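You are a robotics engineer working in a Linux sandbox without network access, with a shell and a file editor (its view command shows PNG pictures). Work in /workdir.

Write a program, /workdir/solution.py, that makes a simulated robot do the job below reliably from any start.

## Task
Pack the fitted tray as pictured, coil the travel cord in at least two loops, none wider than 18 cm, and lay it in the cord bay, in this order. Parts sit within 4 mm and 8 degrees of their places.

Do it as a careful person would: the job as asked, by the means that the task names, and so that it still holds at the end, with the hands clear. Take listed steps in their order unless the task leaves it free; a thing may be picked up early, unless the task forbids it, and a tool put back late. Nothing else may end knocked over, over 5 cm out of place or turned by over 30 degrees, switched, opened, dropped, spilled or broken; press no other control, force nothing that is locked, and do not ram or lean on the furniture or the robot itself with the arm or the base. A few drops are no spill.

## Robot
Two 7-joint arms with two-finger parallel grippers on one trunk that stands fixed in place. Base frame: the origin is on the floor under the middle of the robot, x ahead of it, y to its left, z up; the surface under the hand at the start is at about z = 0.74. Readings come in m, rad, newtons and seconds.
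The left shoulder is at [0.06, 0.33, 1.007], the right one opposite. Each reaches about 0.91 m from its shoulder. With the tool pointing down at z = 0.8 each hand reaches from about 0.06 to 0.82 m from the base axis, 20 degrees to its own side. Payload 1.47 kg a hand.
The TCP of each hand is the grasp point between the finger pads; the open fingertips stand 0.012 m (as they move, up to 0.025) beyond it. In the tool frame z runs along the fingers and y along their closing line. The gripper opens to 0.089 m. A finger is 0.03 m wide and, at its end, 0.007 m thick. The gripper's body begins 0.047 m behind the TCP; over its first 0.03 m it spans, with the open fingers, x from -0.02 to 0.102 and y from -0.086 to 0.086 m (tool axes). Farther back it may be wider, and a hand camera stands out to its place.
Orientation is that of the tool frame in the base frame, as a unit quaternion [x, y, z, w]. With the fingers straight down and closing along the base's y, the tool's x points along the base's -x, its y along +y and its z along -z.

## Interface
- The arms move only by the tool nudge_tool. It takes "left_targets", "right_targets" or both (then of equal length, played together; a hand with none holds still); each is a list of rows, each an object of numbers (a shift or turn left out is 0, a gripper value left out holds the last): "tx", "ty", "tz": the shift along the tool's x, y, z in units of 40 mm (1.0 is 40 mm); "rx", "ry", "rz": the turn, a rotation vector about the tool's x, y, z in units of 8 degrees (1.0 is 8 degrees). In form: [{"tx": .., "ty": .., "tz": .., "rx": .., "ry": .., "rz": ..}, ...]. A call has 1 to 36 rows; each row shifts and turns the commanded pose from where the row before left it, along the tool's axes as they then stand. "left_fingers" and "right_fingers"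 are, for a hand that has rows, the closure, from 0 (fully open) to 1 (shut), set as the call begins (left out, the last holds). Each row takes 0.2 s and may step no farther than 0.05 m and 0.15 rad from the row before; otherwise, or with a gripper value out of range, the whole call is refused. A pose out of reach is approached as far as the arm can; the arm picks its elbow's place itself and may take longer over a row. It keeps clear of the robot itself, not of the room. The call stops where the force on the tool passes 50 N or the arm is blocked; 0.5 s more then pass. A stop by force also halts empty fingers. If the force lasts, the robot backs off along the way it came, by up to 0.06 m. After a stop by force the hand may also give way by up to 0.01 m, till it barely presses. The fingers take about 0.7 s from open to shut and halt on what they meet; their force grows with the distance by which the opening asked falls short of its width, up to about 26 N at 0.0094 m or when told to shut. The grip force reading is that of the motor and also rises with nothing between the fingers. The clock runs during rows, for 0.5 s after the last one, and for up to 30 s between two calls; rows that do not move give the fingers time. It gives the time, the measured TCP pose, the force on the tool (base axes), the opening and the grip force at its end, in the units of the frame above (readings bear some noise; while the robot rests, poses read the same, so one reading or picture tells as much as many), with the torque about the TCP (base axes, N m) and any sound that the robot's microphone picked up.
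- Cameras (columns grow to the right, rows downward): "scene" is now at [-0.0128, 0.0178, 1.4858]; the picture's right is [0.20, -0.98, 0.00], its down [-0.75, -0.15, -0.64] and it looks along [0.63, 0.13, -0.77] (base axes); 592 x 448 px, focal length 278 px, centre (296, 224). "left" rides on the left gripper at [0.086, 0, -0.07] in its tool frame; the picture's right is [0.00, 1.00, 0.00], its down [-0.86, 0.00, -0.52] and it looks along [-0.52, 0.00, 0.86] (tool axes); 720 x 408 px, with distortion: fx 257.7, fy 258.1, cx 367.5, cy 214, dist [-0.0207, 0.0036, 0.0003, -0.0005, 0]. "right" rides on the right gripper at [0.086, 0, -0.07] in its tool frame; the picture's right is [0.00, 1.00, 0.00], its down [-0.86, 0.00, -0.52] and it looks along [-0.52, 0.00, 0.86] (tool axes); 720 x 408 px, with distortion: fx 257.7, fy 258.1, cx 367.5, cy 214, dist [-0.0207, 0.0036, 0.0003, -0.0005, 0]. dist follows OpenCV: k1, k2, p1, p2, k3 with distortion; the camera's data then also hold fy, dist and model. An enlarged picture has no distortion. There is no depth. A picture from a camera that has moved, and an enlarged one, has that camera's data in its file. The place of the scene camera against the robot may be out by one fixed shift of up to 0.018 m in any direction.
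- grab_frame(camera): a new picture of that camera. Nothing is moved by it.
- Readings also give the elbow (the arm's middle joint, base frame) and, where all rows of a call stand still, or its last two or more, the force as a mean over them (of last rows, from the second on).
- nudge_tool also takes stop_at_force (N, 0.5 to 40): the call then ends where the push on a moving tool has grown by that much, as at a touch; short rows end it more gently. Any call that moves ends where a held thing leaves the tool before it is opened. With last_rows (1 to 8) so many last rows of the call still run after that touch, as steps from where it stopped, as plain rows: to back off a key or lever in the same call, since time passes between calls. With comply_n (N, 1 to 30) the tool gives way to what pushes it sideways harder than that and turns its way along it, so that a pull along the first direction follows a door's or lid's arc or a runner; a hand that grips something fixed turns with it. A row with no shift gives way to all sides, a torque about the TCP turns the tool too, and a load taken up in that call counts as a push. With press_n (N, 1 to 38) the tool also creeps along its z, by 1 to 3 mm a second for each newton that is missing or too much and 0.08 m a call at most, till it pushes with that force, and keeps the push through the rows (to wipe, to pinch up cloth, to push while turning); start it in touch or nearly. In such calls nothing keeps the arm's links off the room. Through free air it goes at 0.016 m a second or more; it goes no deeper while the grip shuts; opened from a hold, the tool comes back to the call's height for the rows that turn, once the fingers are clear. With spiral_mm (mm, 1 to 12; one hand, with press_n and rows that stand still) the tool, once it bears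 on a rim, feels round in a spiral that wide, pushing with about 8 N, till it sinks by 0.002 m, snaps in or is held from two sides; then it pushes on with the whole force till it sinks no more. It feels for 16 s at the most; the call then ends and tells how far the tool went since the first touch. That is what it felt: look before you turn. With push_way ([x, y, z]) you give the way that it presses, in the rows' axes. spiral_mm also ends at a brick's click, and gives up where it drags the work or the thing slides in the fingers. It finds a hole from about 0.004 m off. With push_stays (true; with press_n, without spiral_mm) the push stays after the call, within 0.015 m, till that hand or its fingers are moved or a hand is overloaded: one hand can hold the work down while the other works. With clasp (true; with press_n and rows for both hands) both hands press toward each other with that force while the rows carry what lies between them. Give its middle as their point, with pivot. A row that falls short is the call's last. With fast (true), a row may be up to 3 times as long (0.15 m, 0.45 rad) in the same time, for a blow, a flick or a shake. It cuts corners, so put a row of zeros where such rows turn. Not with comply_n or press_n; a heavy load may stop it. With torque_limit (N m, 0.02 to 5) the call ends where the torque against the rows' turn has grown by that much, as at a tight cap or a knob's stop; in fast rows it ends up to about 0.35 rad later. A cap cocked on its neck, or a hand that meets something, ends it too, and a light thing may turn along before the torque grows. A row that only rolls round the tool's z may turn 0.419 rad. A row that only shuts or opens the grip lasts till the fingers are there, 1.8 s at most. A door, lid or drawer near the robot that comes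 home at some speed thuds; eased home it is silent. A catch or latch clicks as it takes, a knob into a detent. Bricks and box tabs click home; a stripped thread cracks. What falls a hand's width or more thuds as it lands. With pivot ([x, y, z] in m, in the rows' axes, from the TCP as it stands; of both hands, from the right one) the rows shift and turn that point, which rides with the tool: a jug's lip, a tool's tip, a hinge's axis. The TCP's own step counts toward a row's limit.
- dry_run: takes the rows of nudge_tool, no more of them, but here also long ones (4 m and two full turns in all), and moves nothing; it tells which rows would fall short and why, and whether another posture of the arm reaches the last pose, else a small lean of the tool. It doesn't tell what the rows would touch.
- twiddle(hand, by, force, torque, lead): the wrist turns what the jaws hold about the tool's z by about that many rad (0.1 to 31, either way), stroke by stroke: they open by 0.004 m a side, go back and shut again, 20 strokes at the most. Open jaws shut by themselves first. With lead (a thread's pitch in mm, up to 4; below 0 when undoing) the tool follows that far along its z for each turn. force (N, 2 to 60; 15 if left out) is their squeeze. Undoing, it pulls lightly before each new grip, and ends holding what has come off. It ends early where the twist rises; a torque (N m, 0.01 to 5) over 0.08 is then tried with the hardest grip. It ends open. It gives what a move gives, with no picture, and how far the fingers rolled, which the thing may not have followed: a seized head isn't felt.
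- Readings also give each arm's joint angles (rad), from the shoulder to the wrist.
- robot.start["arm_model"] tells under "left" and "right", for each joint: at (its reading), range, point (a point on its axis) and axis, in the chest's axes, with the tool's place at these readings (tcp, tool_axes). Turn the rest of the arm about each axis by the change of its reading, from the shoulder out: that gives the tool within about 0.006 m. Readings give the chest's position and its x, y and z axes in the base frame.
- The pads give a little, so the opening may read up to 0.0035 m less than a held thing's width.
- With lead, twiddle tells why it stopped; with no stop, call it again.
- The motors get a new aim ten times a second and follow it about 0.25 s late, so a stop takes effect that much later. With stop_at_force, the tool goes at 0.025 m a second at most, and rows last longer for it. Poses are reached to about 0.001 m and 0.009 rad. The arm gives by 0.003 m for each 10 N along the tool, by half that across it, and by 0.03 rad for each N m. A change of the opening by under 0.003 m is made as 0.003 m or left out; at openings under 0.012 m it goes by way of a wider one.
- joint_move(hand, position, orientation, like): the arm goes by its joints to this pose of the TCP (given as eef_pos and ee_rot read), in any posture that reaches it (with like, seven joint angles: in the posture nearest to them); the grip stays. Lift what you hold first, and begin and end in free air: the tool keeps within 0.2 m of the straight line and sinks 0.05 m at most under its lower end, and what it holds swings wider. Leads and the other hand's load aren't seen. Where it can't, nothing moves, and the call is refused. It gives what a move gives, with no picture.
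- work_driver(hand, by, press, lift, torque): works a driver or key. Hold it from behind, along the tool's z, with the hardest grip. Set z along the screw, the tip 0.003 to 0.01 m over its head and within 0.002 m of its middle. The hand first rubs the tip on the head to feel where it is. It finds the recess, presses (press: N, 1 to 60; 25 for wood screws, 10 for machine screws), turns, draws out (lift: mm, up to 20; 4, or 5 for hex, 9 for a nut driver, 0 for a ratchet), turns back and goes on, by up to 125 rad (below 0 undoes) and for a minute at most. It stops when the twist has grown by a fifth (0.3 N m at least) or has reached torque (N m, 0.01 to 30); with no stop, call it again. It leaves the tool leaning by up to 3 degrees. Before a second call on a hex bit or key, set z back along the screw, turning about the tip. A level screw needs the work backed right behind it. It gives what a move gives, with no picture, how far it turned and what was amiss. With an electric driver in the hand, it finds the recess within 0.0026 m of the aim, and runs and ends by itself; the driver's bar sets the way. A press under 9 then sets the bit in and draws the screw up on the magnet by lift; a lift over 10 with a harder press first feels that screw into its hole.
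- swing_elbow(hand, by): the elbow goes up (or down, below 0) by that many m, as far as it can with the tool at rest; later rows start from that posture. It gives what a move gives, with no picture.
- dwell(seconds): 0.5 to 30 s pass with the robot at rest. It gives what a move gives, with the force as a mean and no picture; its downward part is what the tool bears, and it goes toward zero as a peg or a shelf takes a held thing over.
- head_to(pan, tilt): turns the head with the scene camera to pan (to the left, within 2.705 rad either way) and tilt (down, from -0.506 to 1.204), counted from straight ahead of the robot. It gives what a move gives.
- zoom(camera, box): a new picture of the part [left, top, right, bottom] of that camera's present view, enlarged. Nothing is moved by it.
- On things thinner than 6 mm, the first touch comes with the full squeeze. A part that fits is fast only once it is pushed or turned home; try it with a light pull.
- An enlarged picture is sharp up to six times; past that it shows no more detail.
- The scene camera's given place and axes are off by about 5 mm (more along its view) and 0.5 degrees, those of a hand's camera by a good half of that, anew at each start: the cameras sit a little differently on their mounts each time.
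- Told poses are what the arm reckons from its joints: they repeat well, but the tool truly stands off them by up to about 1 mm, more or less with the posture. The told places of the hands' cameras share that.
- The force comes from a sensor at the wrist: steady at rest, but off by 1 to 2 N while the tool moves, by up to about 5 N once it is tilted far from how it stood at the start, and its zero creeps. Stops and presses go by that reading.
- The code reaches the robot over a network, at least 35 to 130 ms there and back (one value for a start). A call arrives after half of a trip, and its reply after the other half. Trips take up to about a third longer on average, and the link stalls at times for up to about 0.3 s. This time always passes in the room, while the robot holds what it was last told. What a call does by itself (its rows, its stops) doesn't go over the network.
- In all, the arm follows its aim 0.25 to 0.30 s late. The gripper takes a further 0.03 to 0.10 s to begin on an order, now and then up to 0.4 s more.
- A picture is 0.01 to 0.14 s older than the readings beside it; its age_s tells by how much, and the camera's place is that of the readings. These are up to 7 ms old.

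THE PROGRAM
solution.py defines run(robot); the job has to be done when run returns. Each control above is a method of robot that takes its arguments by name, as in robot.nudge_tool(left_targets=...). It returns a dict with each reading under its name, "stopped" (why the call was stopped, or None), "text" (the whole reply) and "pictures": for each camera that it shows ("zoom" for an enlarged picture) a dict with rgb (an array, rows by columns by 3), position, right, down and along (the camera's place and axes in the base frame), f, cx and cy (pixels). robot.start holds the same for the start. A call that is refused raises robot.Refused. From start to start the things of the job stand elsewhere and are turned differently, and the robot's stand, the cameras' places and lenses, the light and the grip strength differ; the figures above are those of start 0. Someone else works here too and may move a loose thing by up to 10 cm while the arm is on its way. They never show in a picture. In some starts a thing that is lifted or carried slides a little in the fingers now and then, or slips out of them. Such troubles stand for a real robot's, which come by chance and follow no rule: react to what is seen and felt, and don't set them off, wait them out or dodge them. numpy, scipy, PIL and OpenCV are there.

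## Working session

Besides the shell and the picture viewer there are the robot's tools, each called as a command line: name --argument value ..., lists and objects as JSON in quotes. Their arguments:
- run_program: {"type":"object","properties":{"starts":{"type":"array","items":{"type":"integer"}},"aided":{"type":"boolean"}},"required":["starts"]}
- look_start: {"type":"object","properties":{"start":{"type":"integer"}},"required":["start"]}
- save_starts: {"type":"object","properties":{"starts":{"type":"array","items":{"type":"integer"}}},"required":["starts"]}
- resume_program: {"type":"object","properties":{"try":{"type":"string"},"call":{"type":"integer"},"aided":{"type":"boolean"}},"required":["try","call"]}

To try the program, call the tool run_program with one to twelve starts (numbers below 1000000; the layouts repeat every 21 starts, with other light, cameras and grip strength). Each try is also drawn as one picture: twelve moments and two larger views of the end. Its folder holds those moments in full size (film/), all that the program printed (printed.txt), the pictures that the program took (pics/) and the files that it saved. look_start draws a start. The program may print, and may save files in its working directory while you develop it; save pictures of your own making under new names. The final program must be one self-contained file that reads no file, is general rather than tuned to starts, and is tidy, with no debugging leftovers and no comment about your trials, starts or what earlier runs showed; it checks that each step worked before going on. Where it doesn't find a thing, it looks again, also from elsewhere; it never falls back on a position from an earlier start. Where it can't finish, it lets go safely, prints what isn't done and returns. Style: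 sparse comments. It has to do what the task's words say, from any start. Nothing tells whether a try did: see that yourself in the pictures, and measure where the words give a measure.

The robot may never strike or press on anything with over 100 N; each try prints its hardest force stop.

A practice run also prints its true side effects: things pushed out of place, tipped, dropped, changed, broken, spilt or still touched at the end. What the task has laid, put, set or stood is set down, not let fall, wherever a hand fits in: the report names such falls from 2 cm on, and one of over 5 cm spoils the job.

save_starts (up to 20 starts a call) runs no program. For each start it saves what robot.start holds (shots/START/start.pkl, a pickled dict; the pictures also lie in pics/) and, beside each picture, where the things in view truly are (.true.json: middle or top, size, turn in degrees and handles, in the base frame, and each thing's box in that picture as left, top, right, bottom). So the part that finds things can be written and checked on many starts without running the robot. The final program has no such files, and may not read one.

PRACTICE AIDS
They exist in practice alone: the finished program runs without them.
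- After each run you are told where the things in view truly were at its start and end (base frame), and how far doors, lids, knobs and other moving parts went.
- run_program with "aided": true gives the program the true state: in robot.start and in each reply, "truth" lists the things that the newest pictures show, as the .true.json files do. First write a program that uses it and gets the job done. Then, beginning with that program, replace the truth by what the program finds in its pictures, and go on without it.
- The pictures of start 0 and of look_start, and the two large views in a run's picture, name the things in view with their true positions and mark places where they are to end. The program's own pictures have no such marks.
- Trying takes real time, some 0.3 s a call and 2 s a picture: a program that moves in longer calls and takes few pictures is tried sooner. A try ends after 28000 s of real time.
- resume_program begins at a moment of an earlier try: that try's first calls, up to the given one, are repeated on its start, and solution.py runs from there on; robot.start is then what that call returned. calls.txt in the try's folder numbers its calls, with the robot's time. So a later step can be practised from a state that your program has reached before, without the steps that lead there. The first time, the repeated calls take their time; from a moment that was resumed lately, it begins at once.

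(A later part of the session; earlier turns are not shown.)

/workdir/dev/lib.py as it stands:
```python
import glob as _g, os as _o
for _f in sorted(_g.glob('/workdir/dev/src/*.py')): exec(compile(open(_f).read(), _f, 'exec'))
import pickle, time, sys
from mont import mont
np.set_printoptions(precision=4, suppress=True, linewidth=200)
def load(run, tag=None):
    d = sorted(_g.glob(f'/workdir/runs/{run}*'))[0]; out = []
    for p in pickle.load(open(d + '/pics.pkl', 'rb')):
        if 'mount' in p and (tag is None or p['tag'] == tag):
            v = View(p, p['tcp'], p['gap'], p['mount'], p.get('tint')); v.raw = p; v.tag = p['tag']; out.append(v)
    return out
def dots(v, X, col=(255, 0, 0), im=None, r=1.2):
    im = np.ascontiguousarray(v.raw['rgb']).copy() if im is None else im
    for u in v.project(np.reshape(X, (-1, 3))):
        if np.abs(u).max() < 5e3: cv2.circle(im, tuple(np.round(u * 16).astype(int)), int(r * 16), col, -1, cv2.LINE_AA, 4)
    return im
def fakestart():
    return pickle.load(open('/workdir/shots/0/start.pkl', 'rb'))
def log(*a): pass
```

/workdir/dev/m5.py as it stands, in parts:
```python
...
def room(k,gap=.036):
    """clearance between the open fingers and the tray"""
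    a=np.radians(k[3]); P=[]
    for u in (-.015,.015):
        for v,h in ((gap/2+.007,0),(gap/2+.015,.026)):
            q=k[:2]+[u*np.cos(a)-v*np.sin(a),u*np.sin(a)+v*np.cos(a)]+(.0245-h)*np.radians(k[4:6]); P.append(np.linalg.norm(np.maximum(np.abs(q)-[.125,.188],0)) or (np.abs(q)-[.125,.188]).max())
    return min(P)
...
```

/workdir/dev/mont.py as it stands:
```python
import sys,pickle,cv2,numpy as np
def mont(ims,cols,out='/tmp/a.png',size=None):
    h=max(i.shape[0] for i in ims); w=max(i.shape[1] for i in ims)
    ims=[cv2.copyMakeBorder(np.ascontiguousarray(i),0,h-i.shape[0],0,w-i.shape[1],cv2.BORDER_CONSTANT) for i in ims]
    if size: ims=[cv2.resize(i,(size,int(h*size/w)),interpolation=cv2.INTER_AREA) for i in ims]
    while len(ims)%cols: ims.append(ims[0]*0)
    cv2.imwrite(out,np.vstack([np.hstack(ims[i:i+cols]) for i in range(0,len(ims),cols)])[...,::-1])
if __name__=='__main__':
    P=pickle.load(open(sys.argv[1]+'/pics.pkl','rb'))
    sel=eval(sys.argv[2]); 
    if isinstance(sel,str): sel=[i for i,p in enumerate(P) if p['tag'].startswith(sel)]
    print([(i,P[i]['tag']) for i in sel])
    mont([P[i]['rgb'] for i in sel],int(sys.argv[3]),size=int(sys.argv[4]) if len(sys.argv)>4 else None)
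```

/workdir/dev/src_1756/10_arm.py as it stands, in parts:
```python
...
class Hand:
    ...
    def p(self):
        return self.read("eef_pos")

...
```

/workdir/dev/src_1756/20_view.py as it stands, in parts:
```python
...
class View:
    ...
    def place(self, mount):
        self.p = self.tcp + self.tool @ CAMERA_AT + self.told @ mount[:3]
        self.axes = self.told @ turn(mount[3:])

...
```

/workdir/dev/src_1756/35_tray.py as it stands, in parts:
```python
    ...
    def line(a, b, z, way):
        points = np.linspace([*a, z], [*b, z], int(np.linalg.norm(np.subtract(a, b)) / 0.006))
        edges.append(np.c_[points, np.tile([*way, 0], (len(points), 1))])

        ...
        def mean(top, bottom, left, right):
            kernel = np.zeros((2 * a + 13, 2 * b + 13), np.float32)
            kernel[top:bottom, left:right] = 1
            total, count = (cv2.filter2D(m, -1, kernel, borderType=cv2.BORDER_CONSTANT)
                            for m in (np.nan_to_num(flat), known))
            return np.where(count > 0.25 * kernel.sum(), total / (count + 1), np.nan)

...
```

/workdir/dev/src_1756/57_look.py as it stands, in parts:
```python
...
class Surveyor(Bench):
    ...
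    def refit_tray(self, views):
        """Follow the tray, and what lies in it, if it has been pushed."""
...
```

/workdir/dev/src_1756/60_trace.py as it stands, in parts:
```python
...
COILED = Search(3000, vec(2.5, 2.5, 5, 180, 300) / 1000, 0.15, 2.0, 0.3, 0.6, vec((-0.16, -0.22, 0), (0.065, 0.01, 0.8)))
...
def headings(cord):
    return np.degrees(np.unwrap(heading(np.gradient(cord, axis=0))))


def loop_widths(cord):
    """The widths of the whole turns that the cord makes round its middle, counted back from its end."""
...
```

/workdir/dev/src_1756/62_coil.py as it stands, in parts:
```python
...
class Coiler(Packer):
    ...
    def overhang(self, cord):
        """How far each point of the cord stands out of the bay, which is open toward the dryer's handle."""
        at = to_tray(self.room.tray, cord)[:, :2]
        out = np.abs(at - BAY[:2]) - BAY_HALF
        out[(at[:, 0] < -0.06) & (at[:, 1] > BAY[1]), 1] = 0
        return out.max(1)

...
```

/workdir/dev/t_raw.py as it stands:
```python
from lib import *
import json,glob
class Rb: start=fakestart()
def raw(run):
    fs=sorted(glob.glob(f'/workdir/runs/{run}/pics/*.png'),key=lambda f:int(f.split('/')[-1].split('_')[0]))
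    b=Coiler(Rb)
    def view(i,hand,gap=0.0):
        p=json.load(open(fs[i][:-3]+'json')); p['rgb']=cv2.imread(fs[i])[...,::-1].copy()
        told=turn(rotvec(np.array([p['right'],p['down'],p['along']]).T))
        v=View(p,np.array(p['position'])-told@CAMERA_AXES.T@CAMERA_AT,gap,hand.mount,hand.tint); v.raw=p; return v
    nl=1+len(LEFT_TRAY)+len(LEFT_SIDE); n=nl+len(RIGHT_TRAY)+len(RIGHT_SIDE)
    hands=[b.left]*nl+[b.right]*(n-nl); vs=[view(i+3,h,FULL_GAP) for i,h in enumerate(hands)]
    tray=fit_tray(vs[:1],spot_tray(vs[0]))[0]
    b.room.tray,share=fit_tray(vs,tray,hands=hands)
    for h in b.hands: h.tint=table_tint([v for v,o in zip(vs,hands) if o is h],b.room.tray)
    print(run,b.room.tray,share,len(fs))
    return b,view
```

run_program --starts '[82,83,84,85,86,87,88,89,90,91,92,93]'

```text
start 82: the program ran to its end; ended at 958 s after 515 calls; force stops 0; side effects: none; picture: runs/067_start82/film.png
truly, at the start (base frame, m): blue travel dryer middle [0.781, 0.403, 0.761], turned -92.0 degrees; diffuser bowl middle [0.713, -0.306, 0.768], turned -70.0 degrees; styling nozzle middle [0.658, -0.203, 0.767], turned -78.0 degrees; plug adapter middle [0.882, -0.173, 0.76], turned -18.0 degrees; heat spray middle [0.595, -0.349, 0.775], turned 21.0 degrees; round brush middle [0.83, -0.287, 0.755], turned -105.0 degrees; heat spray cap middle [0.754, -0.433, 0.752], turned 81.0 degrees; travel cord middle [0.561, 0.208, 0.743]; cord bay top [0.636, -0.038, 0.745], turned -90.0 degrees; travel dryer plug middle [0.515, -0.273, 0.748], turned -180.0 degrees; fitted tray middle [0.675, 0.06, 0.762], turned -90.0 degrees; lint filter middle [0.55, -0.49, 0.749], turned -90.0 degrees; motor carrier middle [0.65, -0.48, 0.752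], turned -90.0 degrees; filter cap middle [0.55, -0.58, 0.752], turned -90.0 degrees
truly, at the end (base frame, m): blue travel dryer middle [0.648, 0.149, 0.781], turned -88.0 degrees; diffuser bowl middle [0.686, 0.109, 0.773], turned -55.0 degrees; styling nozzle middle [0.765, 0.212, 0.772], turned -90.0 degrees; plug adapter middle [0.767, 0.146, 0.765], turned -90.0 degrees; heat spray middle [0.767, 0.089, 0.78], turned 37.0 degrees; round brush middle [0.764, -0.035, 0.761], turned -90.0 degrees; heat spray cap middle [0.767, 0.089, 0.807], turned 67.0 degrees; travel cord middle [0.629, -0.041, 0.754]; cord bay top [0.639, -0.038, 0.745], turned -90.0 degrees; lint filter middle [0.55, -0.49, 0.749], turned -90.0 degrees; filter cap middle [0.55, -0.58, 0.752], turned -90.0 degrees
The tray is packed and the cord is coiled in its bay.

start 83: the program ran to its end; ended at 832 s after 463 calls; force stops 0; side effects: none; picture: runs/067_start83/film.png
truly, at the start (base frame, m): blue travel dryer middle [0.731, 0.403, 0.761], turned -92.0 degrees; diffuser bowl middle [0.575, -0.233, 0.768], turned 94.0 degrees; styling nozzle middle [0.549, -0.398, 0.767], turned -1.0 degrees; plug adapter middle [0.762, -0.282, 0.76], turned 41.0 degrees; heat spray middle [0.89, -0.344, 0.775], turned 1.0 degrees; round brush middle [0.682, -0.239, 0.755], turned -82.0 degrees; heat spray cap middle [0.632, -0.361, 0.752], turned -167.0 degrees; travel cord middle [0.511, 0.208, 0.743]; cord bay top [0.586, -0.038, 0.745], turned -90.0 degrees; fitted tray middle [0.625, 0.06, 0.762], turned -90.0 degrees; travel dryer plug middle [0.465, -0.273, 0.748], turned -180.0 degrees; motor carrier middle [0.6, -0.48, 0.752], turned -90.0 degrees;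 lint filter middle [0.5, -0.49, 0.749], turned -90.0 degrees; mica sleeve middle [0.7, -0.49, 0.771], turned -90.0 degrees; fan rotor middle [0.6, -0.58, 0.753], turned -90.0 degrees; filter cap middle [0.5, -0.58, 0.752], turned -90.0 degrees
truly, at the end (base frame, m): blue travel dryer middle [0.597, 0.149, 0.781], turned -91.0 degrees; diffuser bowl middle [0.636, 0.108, 0.773], turned 94.0 degrees; styling nozzle middle [0.716, 0.208, 0.772], turned 90.0 degrees; plug adapter middle [0.716, 0.144, 0.765], turned 90.0 degrees; heat spray middle [0.716, 0.087, 0.78], turned 75.0 degrees; round brush middle [0.71, -0.038, 0.761], turned -91.0 degrees; heat spray cap middle [0.716, 0.087, 0.807], turned -168.0 degrees; travel cord middle [0.58, -0.037, 0.754]; cord bay top [0.586, -0.039, 0.745], turned -90.0 degrees; lint filter middle [0.5, -0.49, 0.749], turned -90.0 degrees; filter cap middle [0.5, -0.58, 0.752], turned -90.0 degrees; motor carrier middle [0.6, -0.48, 0.752], turned -90.0 degrees; fan rotor middle [0.6, -0.58, 0.753], turned -90.0 degrees
The tray is packed and the cord is coiled in its bay.

start 84: the program ran to its end; ended at 838 s after 446 calls; force stops 0; side effects: none; picture: runs/067_start84/film.png
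truly, at the start (base frame, m): blue travel dryer middle [0.731, 0.453, 0.761], turned -92.0 degrees; diffuser bowl middle [0.6, -0.26, 0.768], turned -70.0 degrees; styling nozzle middle [0.854, -0.149, 0.767], turned 129.0 degrees; plug adapter middle [0.645, -0.136, 0.76], turned -63.0 degrees; heat spray middle [0.748, -0.352, 0.775], turned 129.0 degrees; round brush middle [0.758, -0.195, 0.755], turned -85.0 degrees; heat spray cap middle [0.511, -0.308, 0.752], turned -66.0 degrees; travel cord middle [0.511, 0.258, 0.743]; cord bay top [0.586, 0.012, 0.745], turned -90.0 degrees; travel dryer plug middle [0.465, -0.223, 0.748], turned -180.0 degrees; lint filter middle [0.5, -0.44, 0.749], turned -90.0 degrees; fitted tray middle [0.625, 0.11, 0.762], turned -90.0 degrees; motor carrier middle [0.6, -0.43, 0.752], turned -90.0 degrees; filter cap middle [0.5, -0.53, 0.752], turned -90.0 degrees; mica sleeve middle [0.7, -0.44, 0.771], turned -90.0 degrees; fan rotor middle [0.6, -0.53, 0.753], turned -90.0 degrees
truly, at the end (base frame, m): blue travel dryer middle [0.594, 0.201, 0.781], turned -91.0 degrees; diffuser bowl middle [0.634, 0.158, 0.773], turned -55.0 degrees; styling nozzle middle [0.715, 0.26, 0.772], turned 87.0 degrees; plug adapter middle [0.713, 0.194, 0.765], turned -91.0 degrees; heat spray middle [0.713, 0.136, 0.78], turned -158.0 degrees; round brush middle [0.707, 0.011, 0.761], turned -91.0 degrees; heat spray cap middle [0.713, 0.136, 0.807], turned -51.0 degrees; travel cord middle [0.571, 0.004, 0.754]; cord bay top [0.582, 0.012, 0.745], turned -91.0 degrees; lint filter middle [0.5, -0.44, 0.749], turned -90.0 degrees; filter cap middle [0.5, -0.53, 0.752], turned -90.0 degrees; motor carrier middle [0.6, -0.43, 0.752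], turned -90.0 degrees; fan rotor middle [0.6, -0.53, 0.753], turned -90.0 degrees
The tray is packed and the cord is coiled in its bay.

start 85: the program ran to its end; ended at 836 s after 450 calls; force stops 0; side effects: none; picture: runs/067_start85/film.png
truly, at the start (base frame, m): blue travel dryer middle [0.731, 0.453, 0.761], turned -92.0 degrees; diffuser bowl middle [0.622, -0.186, 0.768], turned -131.0 degrees; styling nozzle middle [0.857, -0.168, 0.767], turned 81.0 degrees; plug adapter middle [0.474, -0.304, 0.76], turned -165.0 degrees; heat spray middle [0.68, -0.355, 0.775], turned -170.0 degrees; round brush middle [0.755, -0.218, 0.755], turned -90.0 degrees; heat spray cap middle [0.633, -0.273, 0.752], turned 91.0 degrees; travel cord middle [0.511, 0.258, 0.743]; cord bay top [0.586, 0.012, 0.745], turned -90.0 degrees; fitted tray middle [0.625, 0.11, 0.762], turned -90.0 degrees; filter cap middle [0.5, -0.53, 0.752], turned -90.0 degrees; packing leaflet middle [0.882, 0.104, 0.873], turned -88.0 degrees; lint filter middle [0.5, -0.44, 0.749], turned -90.0 degrees; outlet grille middle [0.495, -0.85, 0.749], turned -90.0 degrees; fan rotor middle [0.6, -0.53, 0.753], turned -90.0 degrees; fan motor middle [0.59, -0.85, 0.771], turned -90.0 degrees
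truly, at the end (base frame, m): blue travel dryer middle [0.596, 0.199, 0.781], turned -89.0 degrees; diffuser bowl middle [0.634, 0.159, 0.773], turned -116.0 degrees; styling nozzle middle [0.714, 0.261, 0.772], turned 87.0 degrees; plug adapter middle [0.715, 0.194, 0.765], turned -91.0 degrees; heat spray middle [0.713, 0.137, 0.78], turned -141.0 degrees; round brush middle [0.708, 0.014, 0.761], turned -90.0 degrees; heat spray cap middle [0.713, 0.137, 0.807], turned 121.0 degrees; travel cord middle [0.574, 0.006, 0.753]; cord bay top [0.584, 0.012, 0.745], turned -90.0 degrees; lint filter middle [0.5, -0.44, 0.749], turned -90.0 degrees; filter cap middle [0.5, -0.53, 0.752], turned -90.0 degrees; motor carrier middle [0.6, -0.43, 0.752], turned -90.0 degrees; fan rotor middle [0.6, -0.53, 0.753], turned -90.0 degrees
The tray is packed and the cord is coiled in its bay.

start 86: the program ran to its end; ended at 783 s after 424 calls; force stops 0; side effects: none; picture: runs/067_start86/film.png
truly, at the start (base frame, m): blue travel dryer middle [0.731, 0.403, 0.761], turned -92.0 degrees; diffuser bowl middle [0.557, -0.265, 0.768], turned -88.0 degrees; styling nozzle middle [0.661, -0.195, 0.767], turned -99.0 degrees; plug adapter middle [0.889, -0.184, 0.76], turned 78.0 degrees; heat spray middle [0.707, -0.405, 0.775], turned -59.0 degrees; round brush middle [0.737, -0.246, 0.755], turned -88.0 degrees; heat spray cap middle [0.797, -0.196, 0.752], turned 58.0 degrees; travel cord middle [0.511, 0.208, 0.743]; cord bay top [0.586, -0.038, 0.745], turned -90.0 degrees; filter cap middle [0.5, -0.58, 0.752], turned -90.0 degrees; lint filter middle [0.5, -0.49, 0.749], turned -90.0 degrees; fitted tray middle [0.625, 0.06, 0.762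], turned -90.0 degrees; fan rotor middle [0.6, -0.58, 0.753], turned -90.0 degrees; outlet grille middle [0.495, -0.9, 0.749], turned -90.0 degrees; motor carrier middle [0.6, -0.48, 0.752], turned -90.0 degrees
truly, at the end (base frame, m): blue travel dryer middle [0.595, 0.15, 0.781], turned -89.0 degrees; diffuser bowl middle [0.636, 0.109, 0.773], turned -82.0 degrees; styling nozzle middle [0.715, 0.212, 0.772], turned -91.0 degrees; plug adapter middle [0.715, 0.146, 0.765], turned 90.0 degrees; heat spray middle [0.716, 0.09, 0.78], turned 31.0 degrees; round brush middle [0.711, -0.034, 0.761], turned -90.0 degrees; heat spray cap middle [0.716, 0.09, 0.807], turned 72.0 degrees; travel cord middle [0.577, -0.041, 0.753]; cord bay top [0.587, -0.037, 0.745], turned -90.0 degrees; lint filter middle [0.5, -0.49, 0.749], turned -90.0 degrees; filter cap middle [0.5, -0.58, 0.752], turned -90.0 degrees; motor carrier middle [0.6, -0.48, 0.752], turned -90.0 degrees; fan rotor middle [0.6, -0.58, 0.753], turned -90.0 degrees
The tray is packed and the cord is coiled in its bay.

start 87: the program ran to its end; ended at 900 s after 493 calls; force stops 0; side effects: none; picture: runs/067_start87/film.png
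truly, at the start (base frame, m): blue travel dryer middle [0.781, 0.403, 0.761], turned -92.0 degrees; diffuser bowl middle [0.731, -0.362, 0.768], turned 95.0 degrees; styling nozzle middle [0.595, -0.205, 0.767], turned -115.0 degrees; plug adapter middle [0.934, -0.312, 0.76], turned 179.0 degrees; heat spray middle [0.594, -0.291, 0.775], turned -167.0 degrees; round brush middle [0.814, -0.281, 0.755], turned -91.0 degrees; heat spray cap middle [0.565, -0.367, 0.752], turned 139.0 degrees; travel cord middle [0.561, 0.208, 0.743]; cord bay top [0.636, -0.038, 0.745], turned -90.0 degrees; travel dryer plug middle [0.515, -0.273, 0.748], turned -180.0 degrees; lint filter middle [0.55, -0.49, 0.749], turned -90.0 degrees; motor carrier middle [0.65, -0.48, 0.752], turned -90.0 degrees; filter cap middle [0.55, -0.58, 0.752], turned -90.0 degrees; fitted tray middle [0.675, 0.06, 0.762], turned -90.0 degrees
truly, at the end (base frame, m): blue travel dryer middle [0.645, 0.153, 0.781], turned -91.0 degrees; diffuser bowl middle [0.683, 0.109, 0.773], turned 91.0 degrees; styling nozzle middle [0.765, 0.211, 0.772], turned -93.0 degrees; plug adapter middle [0.764, 0.145, 0.765], turned -91.0 degrees; heat spray middle [0.764, 0.088, 0.78], turned -180.0 degrees; round brush middle [0.759, -0.034, 0.761], turned -91.0 degrees; heat spray cap middle [0.764, 0.088, 0.807], turned 138.0 degrees; travel cord middle [0.621, -0.043, 0.753]; cord bay top [0.632, -0.036, 0.745], turned -91.0 degrees; lint filter middle [0.55, -0.49, 0.749], turned -90.0 degrees; filter cap middle [0.55, -0.58, 0.752], turned -90.0 degrees
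The tray is packed and the cord is coiled in its bay.

start 88: the program ran to its end; ended at 864 s after 484 calls; force stops 0; side effects: none; picture: runs/067_start88/film.png
truly, at the start (base frame, m): blue travel dryer middle [0.781, 0.403, 0.761], turned -92.0 degrees; diffuser bowl middle [0.88, -0.361, 0.768], turned -34.0 degrees; styling nozzle middle [0.568, -0.386, 0.767], turned -30.0 degrees; plug adapter middle [0.682, -0.306, 0.76], turned -17.0 degrees; heat spray middle [0.744, -0.415, 0.775], turned -62.0 degrees; round brush middle [0.748, -0.27, 0.755], turned -91.0 degrees; heat spray cap middle [0.588, -0.256, 0.752], turned -99.0 degrees; travel cord middle [0.561, 0.208, 0.743]; cord bay top [0.636, -0.038, 0.745], turned -90.0 degrees; fitted tray middle [0.675, 0.06, 0.762], turned -90.0 degrees; travel dryer plug middle [0.515, -0.273, 0.748], turned -180.0 degrees
truly, at the end (base frame, m): blue travel dryer middle [0.644, 0.147, 0.781], turned -89.0 degrees; diffuser bowl middle [0.684, 0.108, 0.773], turned -4.0 degrees; styling nozzle middle [0.765, 0.209, 0.772], turned -89.0 degrees; plug adapter middle [0.765, 0.145, 0.765], turned -90.0 degrees; heat spray middle [0.764, 0.087, 0.78], turned 6.0 degrees; round brush middle [0.758, -0.037, 0.76], turned -90.0 degrees; heat spray cap middle [0.764, 0.087, 0.807], turned -69.0 degrees; travel cord middle [0.625, -0.045, 0.755]; cord bay top [0.634, -0.038, 0.745], turned -90.0 degrees; lint filter middle [0.55, -0.49, 0.749], turned -90.0 degrees; filter cap middle [0.55, -0.58, 0.752], turned -90.0 degrees
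The tray is packed and the cord is coiled in its bay.

start 89: the program ran to its end; ended at 470 s after 236 calls; force stops 0; side effects: none; picture: runs/067_start89/film.png
truly, at the start (base frame, m): blue travel dryer middle [0.781, 0.403, 0.761], turned -92.0 degrees; diffuser bowl middle [0.768, -0.321, 0.768], turned 85.0 degrees; styling nozzle middle [0.672, -0.244, 0.767], turned -92.0 degrees; plug adapter middle [0.589, -0.185, 0.76], turned -22.0 degrees; heat spray middle [0.655, -0.326, 0.775], turned 130.0 degrees; round brush middle [0.869, -0.265, 0.755], turned -75.0 degrees; heat spray cap middle [0.419, -0.399, 0.752], turned -164.0 degrees; travel cord middle [0.561, 0.208, 0.743]; cord bay top [0.636, -0.038, 0.745], turned -90.0 degrees; travel dryer plug middle [0.515, -0.273, 0.748], turned -180.0 degrees; lint filter middle [0.55, -0.49, 0.749], turned -90.0 degrees; fitted tray middle [0.675, 0.06, 0.762], turned -90.0 degrees; motor carrier middle [0.65, -0.48, 0.752], turned -90.0 degrees; filter cap middle [0.55, -0.58, 0.752], turned -90.0 degrees; mica sleeve middle [0.75, -0.49, 0.771], turned -90.0 degrees; fan rotor middle [0.65, -0.58, 0.753], turned -90.0 degrees
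truly, at the end (base frame, m): blue travel dryer middle [0.78, 0.42, 0.761], turned -104.0 degrees; diffuser bowl middle [0.721, 0.179, 0.773], turned 108.0 degrees; styling nozzle middle [0.795, 0.285, 0.772], turned -86.0 degrees; plug adapter middle [0.773, 0.142, 0.769], turned -36.0 degrees; heat spray middle [0.655, -0.326, 0.775], turned 130.0 degrees; round brush middle [0.869, -0.265, 0.755], turned -75.0 degrees; heat spray cap middle [0.419, -0.399, 0.752], turned -164.0 degrees; travel cord middle [0.547, 0.22, 0.743]; cord bay top [0.68, 0.03, 0.745], turned -87.0 degrees; lint filter middle [0.55, -0.49, 0.749], turned -90.0 degrees; filter cap middle [0.55, -0.58, 0.752], turned -90.0 degrees; travel dryer plug middle [0.515, -0.273, 0.748], turned -180.0 degrees
the adapter slipped out of the fingers
the adapter cannot be reached
the adapter cannot be reached
the adapter cannot be reached
the adapter cannot be reached
the adapter cannot be reached
the adapter cannot be reached
the adapter cannot be reached
the adapter cannot be reached
the adapter cannot be reached
the adapter cannot be reached
the adapter cannot be reached
Stopped because the adapter is not in its place. Not done: adapter, spray, cap, brush, dryer, cord

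start 90: the program ran to its end; ended at 805 s after 448 calls; force stops 0; side effects: none; picture: runs/067_start90/film.png
truly, at the start (base frame, m): blue travel dryer middle [0.731, 0.453, 0.761], turned -92.0 degrees; diffuser bowl middle [0.549, -0.152, 0.768], turned -70.0 degrees; styling nozzle middle [0.921, -0.183, 0.767], turned -130.0 degrees; plug adapter middle [0.396, -0.276, 0.76], turned 6.0 degrees; heat spray middle [0.603, -0.253, 0.775], turned 179.0 degrees; round brush middle [0.754, -0.234, 0.755], turned -89.0 degrees; heat spray cap middle [0.623, -0.361, 0.752], turned -149.0 degrees; travel cord middle [0.511, 0.257, 0.743]; cord bay top [0.586, 0.012, 0.745], turned -90.0 degrees; travel dryer plug middle [0.464, -0.223, 0.748], turned -180.0 degrees; motor carrier middle [0.6, -0.43, 0.752], turned -90.0 degrees; lint filter middle [0.5, -0.44, 0.749], turned -90.0 degrees; mica sleeve middle [0.7, -0.44, 0.771], turned -90.0 degrees; fitted tray middle [0.625, 0.11, 0.762], turned -90.0 degrees; filter cap middle [0.5, -0.53, 0.752], turned -90.0 degrees; fan rotor middle [0.6, -0.53, 0.753], turned -90.0 degrees
truly, at the end (base frame, m): blue travel dryer middle [0.597, 0.199, 0.781], turned -89.0 degrees; diffuser bowl middle [0.636, 0.158, 0.773], turned -70.0 degrees; styling nozzle middle [0.716, 0.26, 0.772], turned -90.0 degrees; plug adapter middle [0.716, 0.196, 0.765], turned 90.0 degrees; heat spray middle [0.716, 0.137, 0.78], turned 149.0 degrees; round brush middle [0.711, 0.013, 0.76], turned -90.0 degrees; heat spray cap middle [0.716, 0.137, 0.807], turned -164.0 degrees; travel cord middle [0.576, 0.006, 0.754]; cord bay top [0.586, 0.012, 0.745], turned -90.0 degrees; lint filter middle [0.5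, -0.44, 0.749], turned -90.0 degrees; filter cap middle [0.5, -0.53, 0.752], turned -90.0 degrees; motor carrier middle [0.6, -0.43, 0.752], turned -90.0 degrees; fan rotor middle [0.6, -0.53, 0.753], turned -90.0 degrees
The tray is packed and the cord is coiled in its bay.

start 91: the program ran to its end; ended at 893 s after 470 calls; force stops 0; side effects: none; picture: runs/067_start91/film.png
truly, at the start (base frame, m): blue travel dryer middle [0.731, 0.453, 0.761], turned -92.0 degrees; diffuser bowl middle [0.67, -0.222, 0.768], turned -88.0 degrees; styling nozzle middle [0.897, -0.21, 0.767], turned 29.0 degrees; plug adapter middle [0.424, -0.366, 0.76], turned -84.0 degrees; heat spray middle [0.534, -0.162, 0.775], turned -32.0 degrees; round brush middle [0.768, -0.198, 0.755], turned -91.0 degrees; heat spray cap middle [0.403, -0.157, 0.752], turned -163.0 degrees; travel cord middle [0.511, 0.258, 0.743]; cord bay top [0.586, 0.012, 0.745], turned -90.0 degrees; travel dryer plug middle [0.465, -0.223, 0.748], turned -180.0 degrees; lint filter middle [0.5, -0.44, 0.749], turned -90.0 degrees; fitted tray middle [0.625, 0.11, 0.762], turned -90.0 degrees; motor carrier middle [0.6, -0.43, 0.752], turned -90.0 degrees
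truly, at the end (base frame, m): blue travel dryer middle [0.596, 0.198, 0.781], turned -91.0 degrees; diffuser bowl middle [0.635, 0.153, 0.773], turned -89.0 degrees; styling nozzle middle [0.715, 0.256, 0.772], turned 89.0 degrees; plug adapter middle [0.714, 0.19, 0.765], turned -90.0 degrees; heat spray middle [0.715, 0.133, 0.78], turned -63.0 degrees; round brush middle [0.709, 0.008, 0.761], turned -91.0 degrees; heat spray cap middle [0.715, 0.133, 0.807], turned -172.0 degrees; travel cord middle [0.572, 0.001, 0.753]; cord bay top [0.584, 0.009, 0.745], turned -91.0 degrees; lint filter middle [0.5, -0.44, 0.749], turned -90.0 degrees; filter cap middle [0.5, -0.53, 0.752], turned -90.0 degrees; motor carrier middle [0.6, -0.43, 0.752], turned -90.0 degrees; fan rotor middle [0.6, -0.53, 0.753], turned -90.0 degrees
the cap has been moved
The tray is packed and the cord is coiled in its bay.

start 92: the program ran to its end; ended at 921 s after 511 calls; force stops 0; side effects: none; picture: runs/067_start92/film.png
truly, at the start (base frame, m): blue travel dryer middle [0.731, 0.403, 0.761], turned -92.0 degrees; diffuser bowl middle [0.659, -0.245, 0.768], turned 88.0 degrees; styling nozzle middle [0.829, -0.227, 0.767], turned 167.0 degrees; plug adapter middle [0.547, -0.178, 0.76], turned -80.0 degrees; heat spray middle [0.556, -0.372, 0.775], turned -35.0 degrees; round brush middle [0.759, -0.255, 0.755], turned -90.0 degrees; heat spray cap middle [0.727, -0.39, 0.752], turned 15.0 degrees; travel cord middle [0.511, 0.208, 0.743]; cord bay top [0.586, -0.038, 0.745], turned -90.0 degrees; fitted tray middle [0.625, 0.06, 0.762], turned -90.0 degrees; filter cap middle [0.5, -0.58, 0.752], turned -90.0 degrees; lint filter middle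 [0.5, -0.49, 0.749], turned -90.0 degrees; fan rotor middle [0.6, -0.58, 0.753], turned -90.0 degrees; packing leaflet middle [0.869, 0.079, 0.873], turned -90.0 degrees
truly, at the end (base frame, m): blue travel dryer middle [0.596, 0.149, 0.781], turned -88.0 degrees; diffuser bowl middle [0.636, 0.109, 0.773], turned 88.0 degrees; styling nozzle middle [0.715, 0.211, 0.772], turned -90.0 degrees; plug adapter middle [0.715, 0.146, 0.765], turned -90.0 degrees; heat spray middle [0.716, 0.089, 0.78], turned -36.0 degrees; round brush middle [0.712, -0.034, 0.761], turned -90.0 degrees; heat spray cap middle [0.716, 0.089, 0.807], turned 75.0 degrees; travel cord middle [0.575, -0.046, 0.756]; cord bay top [0.586, -0.038, 0.745], turned -90.0 degrees; lint filter middle [0.5, -0.49, 0.749], turned -90.0 degrees; filter cap middle [0.5, -0.58, 0.752], turned -90.0 degrees; motor carrier middle [0.6, -0.48, 0.752], turned -90.0 degrees; fan rotor middle [0.6, -0.58, 0.753], turned -90.0 degrees
The tray is packed and the cord is coiled in its bay.

start 93: the program ran to its end; ended at 806 s after 424 calls; force stops 0; side effects: none; picture: runs/067_start93/film.png
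truly, at the start (base frame, m): blue travel dryer middle [0.731, 0.403, 0.761], turned -92.0 degrees; diffuser bowl middle [0.861, -0.263, 0.768], turned -149.0 degrees; styling nozzle middle [0.675, -0.192, 0.767], turned -114.0 degrees; plug adapter middle [0.529, -0.22, 0.76], turned -123.0 degrees; heat spray middle [0.624, -0.301, 0.775], turned 94.0 degrees; round brush middle [0.764, -0.264, 0.755], turned -88.0 degrees; heat spray cap middle [0.651, -0.375, 0.752], turned -50.0 degrees; travel cord middle [0.511, 0.208, 0.743]; cord bay top [0.586, -0.038, 0.745], turned -90.0 degrees; fitted tray middle [0.625, 0.06, 0.762], turned -90.0 degrees; travel dryer plug middle [0.465, -0.273, 0.748], turned -180.0 degrees; lint filter middle [0.5, -0.49, 0.749], turned -90.0 degrees
truly, at the end (base frame, m): blue travel dryer middle [0.596, 0.149, 0.781], turned -90.0 degrees; diffuser bowl middle [0.636, 0.109, 0.773], turned -118.0 degrees; styling nozzle middle [0.715, 0.21, 0.772], turned -90.0 degrees; plug adapter middle [0.716, 0.145, 0.765], turned -90.0 degrees; heat spray middle [0.716, 0.088, 0.78], turned 93.0 degrees; round brush middle [0.712, -0.035, 0.76], turned -90.0 degrees; heat spray cap middle [0.716, 0.088, 0.807], turned -34.0 degrees; travel cord middle [0.577, -0.042, 0.754]; cord bay top [0.586, -0.038, 0.745], turned -90.0 degrees; lint filter middle [0.5, -0.49, 0.749], turned -90.0 degrees; filter cap middle [0.5, -0.58, 0.752], turned -90.0 degrees; motor carrier middle [0.6, -0.48, 0.752], turned -90.0 degrees; fan rotor middle [0.6, -0.58, 0.753], turned -90.0 degrees
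The tray is packed and the cord is coiled in its bay.
```

```bash
cd /workdir; cat runs/067_start89/calls.txt | cut -c1-150 | sed -n 1,140p; ls runs/067_start89/pics | wc -l
```

```text
1 3.4 s joint_move
2 8.1 s joint_move
3 8.2 s zoom
4 12.7 s joint_move
5 12.8 s zoom
6 18.6 s joint_move
7 18.6 s zoom
8 21.1 s joint_move
9 21.1 s zoom
10 23.1 s joint_move
11 23.1 s zoom
12 25.5 s joint_move
13 28.2 s joint_move
14 28.2 s zoom
15 33.0 s joint_move
16 33.0 s zoom
17 34.7 s joint_move
18 34.7 s zoom
19 35.8 s joint_move
20 35.8 s zoom
21 38.9 s joint_move
22 38.9 s zoom
23 41.2 s joint_move
24 41.2 s zoom
25 44.6 s joint_move
26 44.6 s zoom
27 64.2 s joint_move
28 64.2 s zoom
29 67.2 s joint_move
30 67.3 s zoom
31 69.6 s joint_move
32 69.6 s zoom
33 73.0 s joint_move
34 73.1 s zoom
35 78.8 s joint_move
36 79.8 s nudge_tool
37 81.0 s nudge_tool
38 81.0 s zoom
39 82.1 s nudge_tool
40 85.0 s nudge_tool
41 86.5 s nudge_tool
42 86.6 s zoom
43 91.0 s nudge_tool
44 91.1 s zoom
45 92.6 s nudge_tool
46 95.8 s nudge_tool
47 96.8 s nudge_tool
48 98.0 s nudge_tool
49 100.7 s joint_move
50 104.0 s joint_move
51 104.0 s zoom
52 105.2 s nudge_tool
53 107.8 s joint_move
54 108.5 s nudge_tool
55 108.6 s zoom
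56 112.0 s joint_move
57 115.7 s joint_move
58 115.7 s zoom
59 118.8 s joint_move
60 118.8 s zoom
61 121.2 s joint_move
62 121.2 s zoom
63 124.6 s joint_move
64 124.7 s zoom
65 133.1 s joint_move
66 134.1 s nudge_tool
67 135.1 s nudge_tool
68 135.1 s zoom
69 136.2 s nudge_tool
70 139.2 s nudge_tool
71 140.9 s nudge_tool
72 140.9 s zoom
73 144.2 s nudge_tool
74 144.2 s zoom
75 145.4 s nudge_tool
76 148.6 s nudge_tool
77 149.6 s nudge_tool
78 150.8 s nudge_tool
79 151.8 s nudge_tool
80 154.3 s joint_move
81 154.3 s zoom
82 155.5 s nudge_tool
83 161.2 s joint_move
84 162.1 s nudge_tool
85 162.2 s zoom
86 166.8 s joint_move
87 169.2 s joint_move
88 170.1 s nudge_tool
89 170.2 s zoom
90 171.3 s nudge_tool
91 174.2 s nudge_tool
92 175.8 s nudge_tool
93 175.8 s zoom
94 179.5 s nudge_tool
95 179.5 s zoom
96 181.2 s nudge_tool
97 184.4 s nudge_tool
98 185.4 s nudge_tool
99 186.6 s nudge_tool
100 187.5 s nudge_tool
101 190.9 s joint_move
102 190.9 s zoom
103 192.3 s nudge_tool
104 197.2 s joint_move
105 198.4 s nudge_tool
106 198.4 s zoom
107 201.8 s joint_move
108 205.4 s joint_move
109 205.4 s zoom
110 208.5 s joint_move
111 208.7 s zoom
112 210.9 s joint_move
113 211.0 s zoom
114 212.2 s nudge_tool
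115 215.3 s joint_move
116 216.6 s nudge_tool
117 216.6 s zoom
118 221.4 s joint_move
119 223.8 s joint_move
120 224.8 s nudge_tool
121 224.9 s zoom
122 225.9 s nudge_tool
123 229.1 s nudge_tool
124 230.6 s nudge_tool
125 230.6 s zoom
126 234.8 s nudge_tool
127 234.9 s zoom
128 236.4 s nudge_tool
129 237.6 s nudge_tool
130 238.8 s nudge_tool
131 240.9 s joint_move
132 241.0 s zoom
133 244.0 s joint_move
134 244.0 s zoom
135 249.9 s joint_move
136 250.0 s zoom
137 255.1 s joint_move
138 255.2 s zoom
139 259.8 s joint_move
140 259.8 s zoom
164
```

View /workdir/runs/067_start89/film.png

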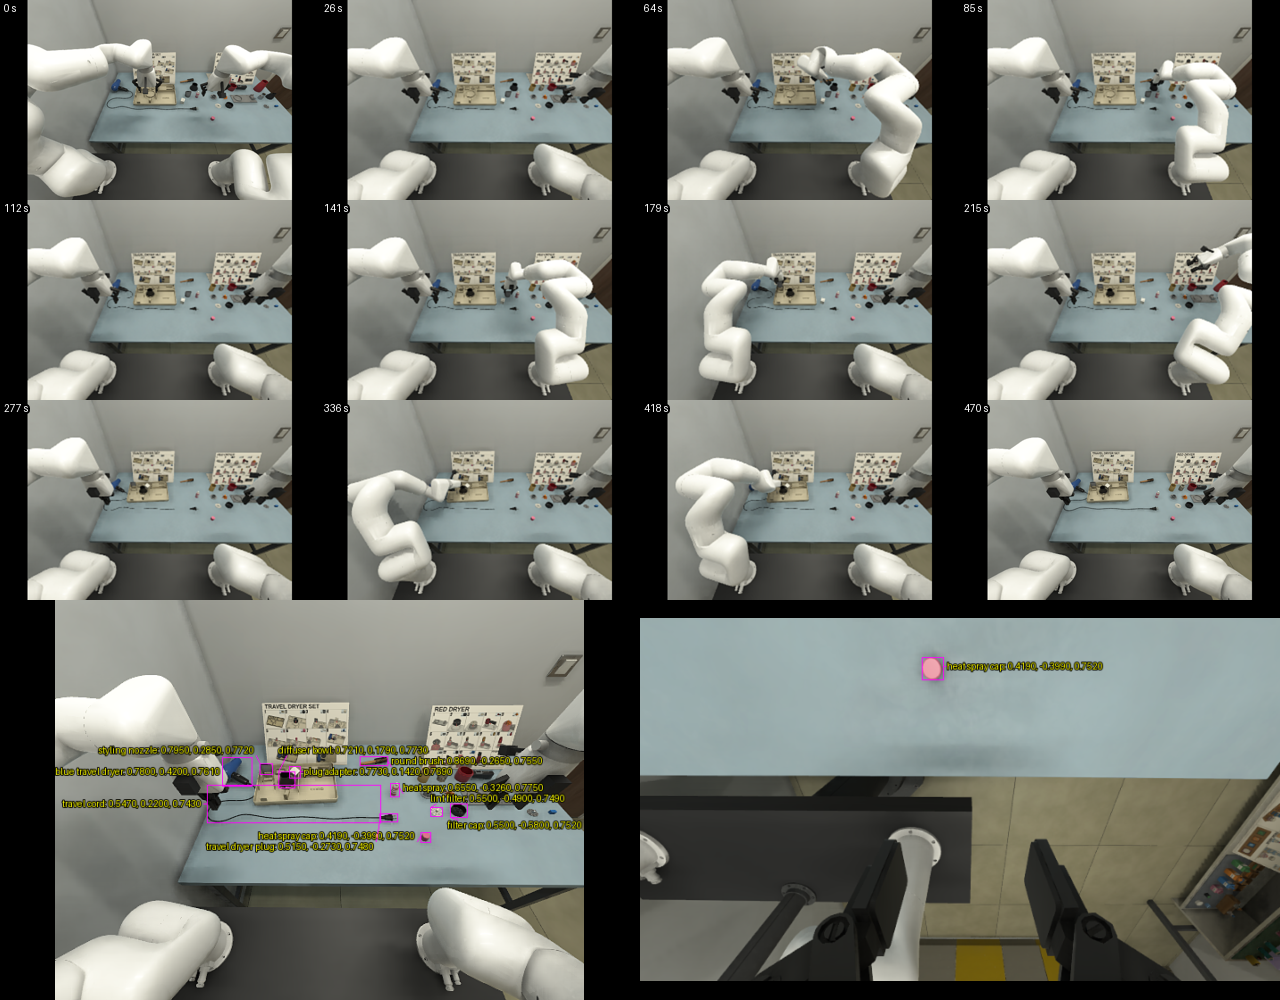

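```bash
cd /workdir; cat > dev/t_w.py <<'E'
from t_raw import *
import sys
from multiprocessing import Pool
def one(run):
    b,view=raw(run)
    vs=[view(j,b.right) for j in range(-9,-5)]
    b.refit_tray(vs); b.room.parts['dryer']=b.place('dryer')
    cord,sup=b.line(vs,COILED)
    return (run,round(sup.mean(),2),round(np.ptp(headings(cord)[[0,-1]])/360,2),np.round(loop_widths(cord),3),round(b.overhang(cord).max(),4),round(cord[20:,2].max(),3)),dots(vs[0],cord)
if __name__=='__main__':
    with Pool(2) as p: rs=p.map(one,sys.argv[1].split())
    for r,_ in rs: print('R',*r)
    mont([im[:330,200:560] for _,im in rs],4,size=400)
E
python3 dev/t_w.py "$(for s in 82 83 84 85 86 87 88 90 91 92 93; do echo -n "067_start$s "; done)" | grep ^R
```

```text
R 067_start82 0.86 2.26 [0.158 0.144] 0.0 0.758
R 067_start83 0.82 2.23 [0.153 0.154] 0.0 0.758
R 067_start84 0.85 2.28 [0.15  0.156] 0.0001 0.758
R 067_start85 0.78 2.25 [0.149 0.152] 0.0005 0.757
R 067_start86 0.89 2.28 [0.16  0.145] 0.001 0.757
R 067_start87 0.79 2.31 [0.155 0.142] 0.0 0.752
R 067_start88 0.85 2.28 [0.156 0.152] 0.0004 0.768
R 067_start90 0.79 2.28 [0.148 0.154] 0.0001 0.773
R 067_start91 0.77 2.31 [0.147 0.162] 0.0001 0.755
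R 067_start92 0.88 2.29 [0.159 0.141] 0.0 0.771
R 067_start93 0.87 2.32 [0.155 0.139] 0.0 0.765
```

```bash
cd /workdir; ls runs/067_start89/pics/*.png | xargs -n1 basename | sort -n | tr '\n' ' '; cat dev/t_q.py; python3 dev/t_q.py "067_start89:36,37,38,39,40,41,42,43,44,45,46,47" 3 520
```

```text
000_left.png 000_right.png 000_scene.png 004_zoom.png 006_zoom.png 009_zoom.png 011_zoom.png 013_zoom.png 017_zoom.png 020_zoom.png 022_zoom.png 024_zoom.png 027_zoom.png 029_zoom.png 032_zoom.png 035_zoom.png 037_zoom.png 040_zoom.png 042_zoom.png 047_zoom.png 052_zoom.png 055_zoom.png 064_zoom.png 068_zoom.png 072_zoom.png 075_zoom.png 077_zoom.png 079_zoom.png 084_zoom.png 089_zoom.png 091_zoom.png 099_zoom.png 104_zoom.png 109_zoom.png 113_zoom.png 116_zoom.png 124_zoom.png 128_zoom.png 132_zoom.png 134_zoom.png 136_zoom.png 141_zoom.png 145_zoom.png 150_zoom.png 152_zoom.png 157_zoom.png 160_zoom.png 162_zoom.png 164_zoom.png 167_zoom.png 169_zoom.png 173_zoom.png 175_zoom.png 177_zoom.png 179_zoom.png 182_zoom.png 184_zoom.png 186_zoom.png 188_zoom.png 190_zoom.png 193_zoom.png 195_zoom.png 199_zoom.png 203_zoom.png 207_zoom.png 211_zoom.png 215_zoom.png 218_zoom.png 223_zoom.png 226_zoom.png 230_zoom.png 234_zoom.png 238_zoom.png 241_zoom.png 245_zoom.png 249_zoom.png 253_zoom.png 256_zoom.png 261_zoom.png 264_zoom.png 268_zoom.png 271_zoom.png import sys,glob,cv2,numpy as np; sys.path.insert(0,'/workdir/dev')
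from mont import mont
ims=[]
for item in sys.argv[1].split():
    run,idx=item.split(':',1); fs=sorted(glob.glob(f'/workdir/runs/{run}/pics/*.png'),key=lambda f:int(f.split('/')[-1].split('_')[0]))
    for i in eval('np.r_['+idx.replace('~',':')+']'):
        im=cv2.imread(fs[i])[...,::-1].copy(); cv2.putText(im,f'{run[-2:]} {i%len(fs)} {fs[i].split("/")[-1][:-4]}',(5,25),0,.8,(255,0,0),2); ims.append(im)
mont(ims,int(sys.argv[2]),size=int(sys.argv[3]))
```

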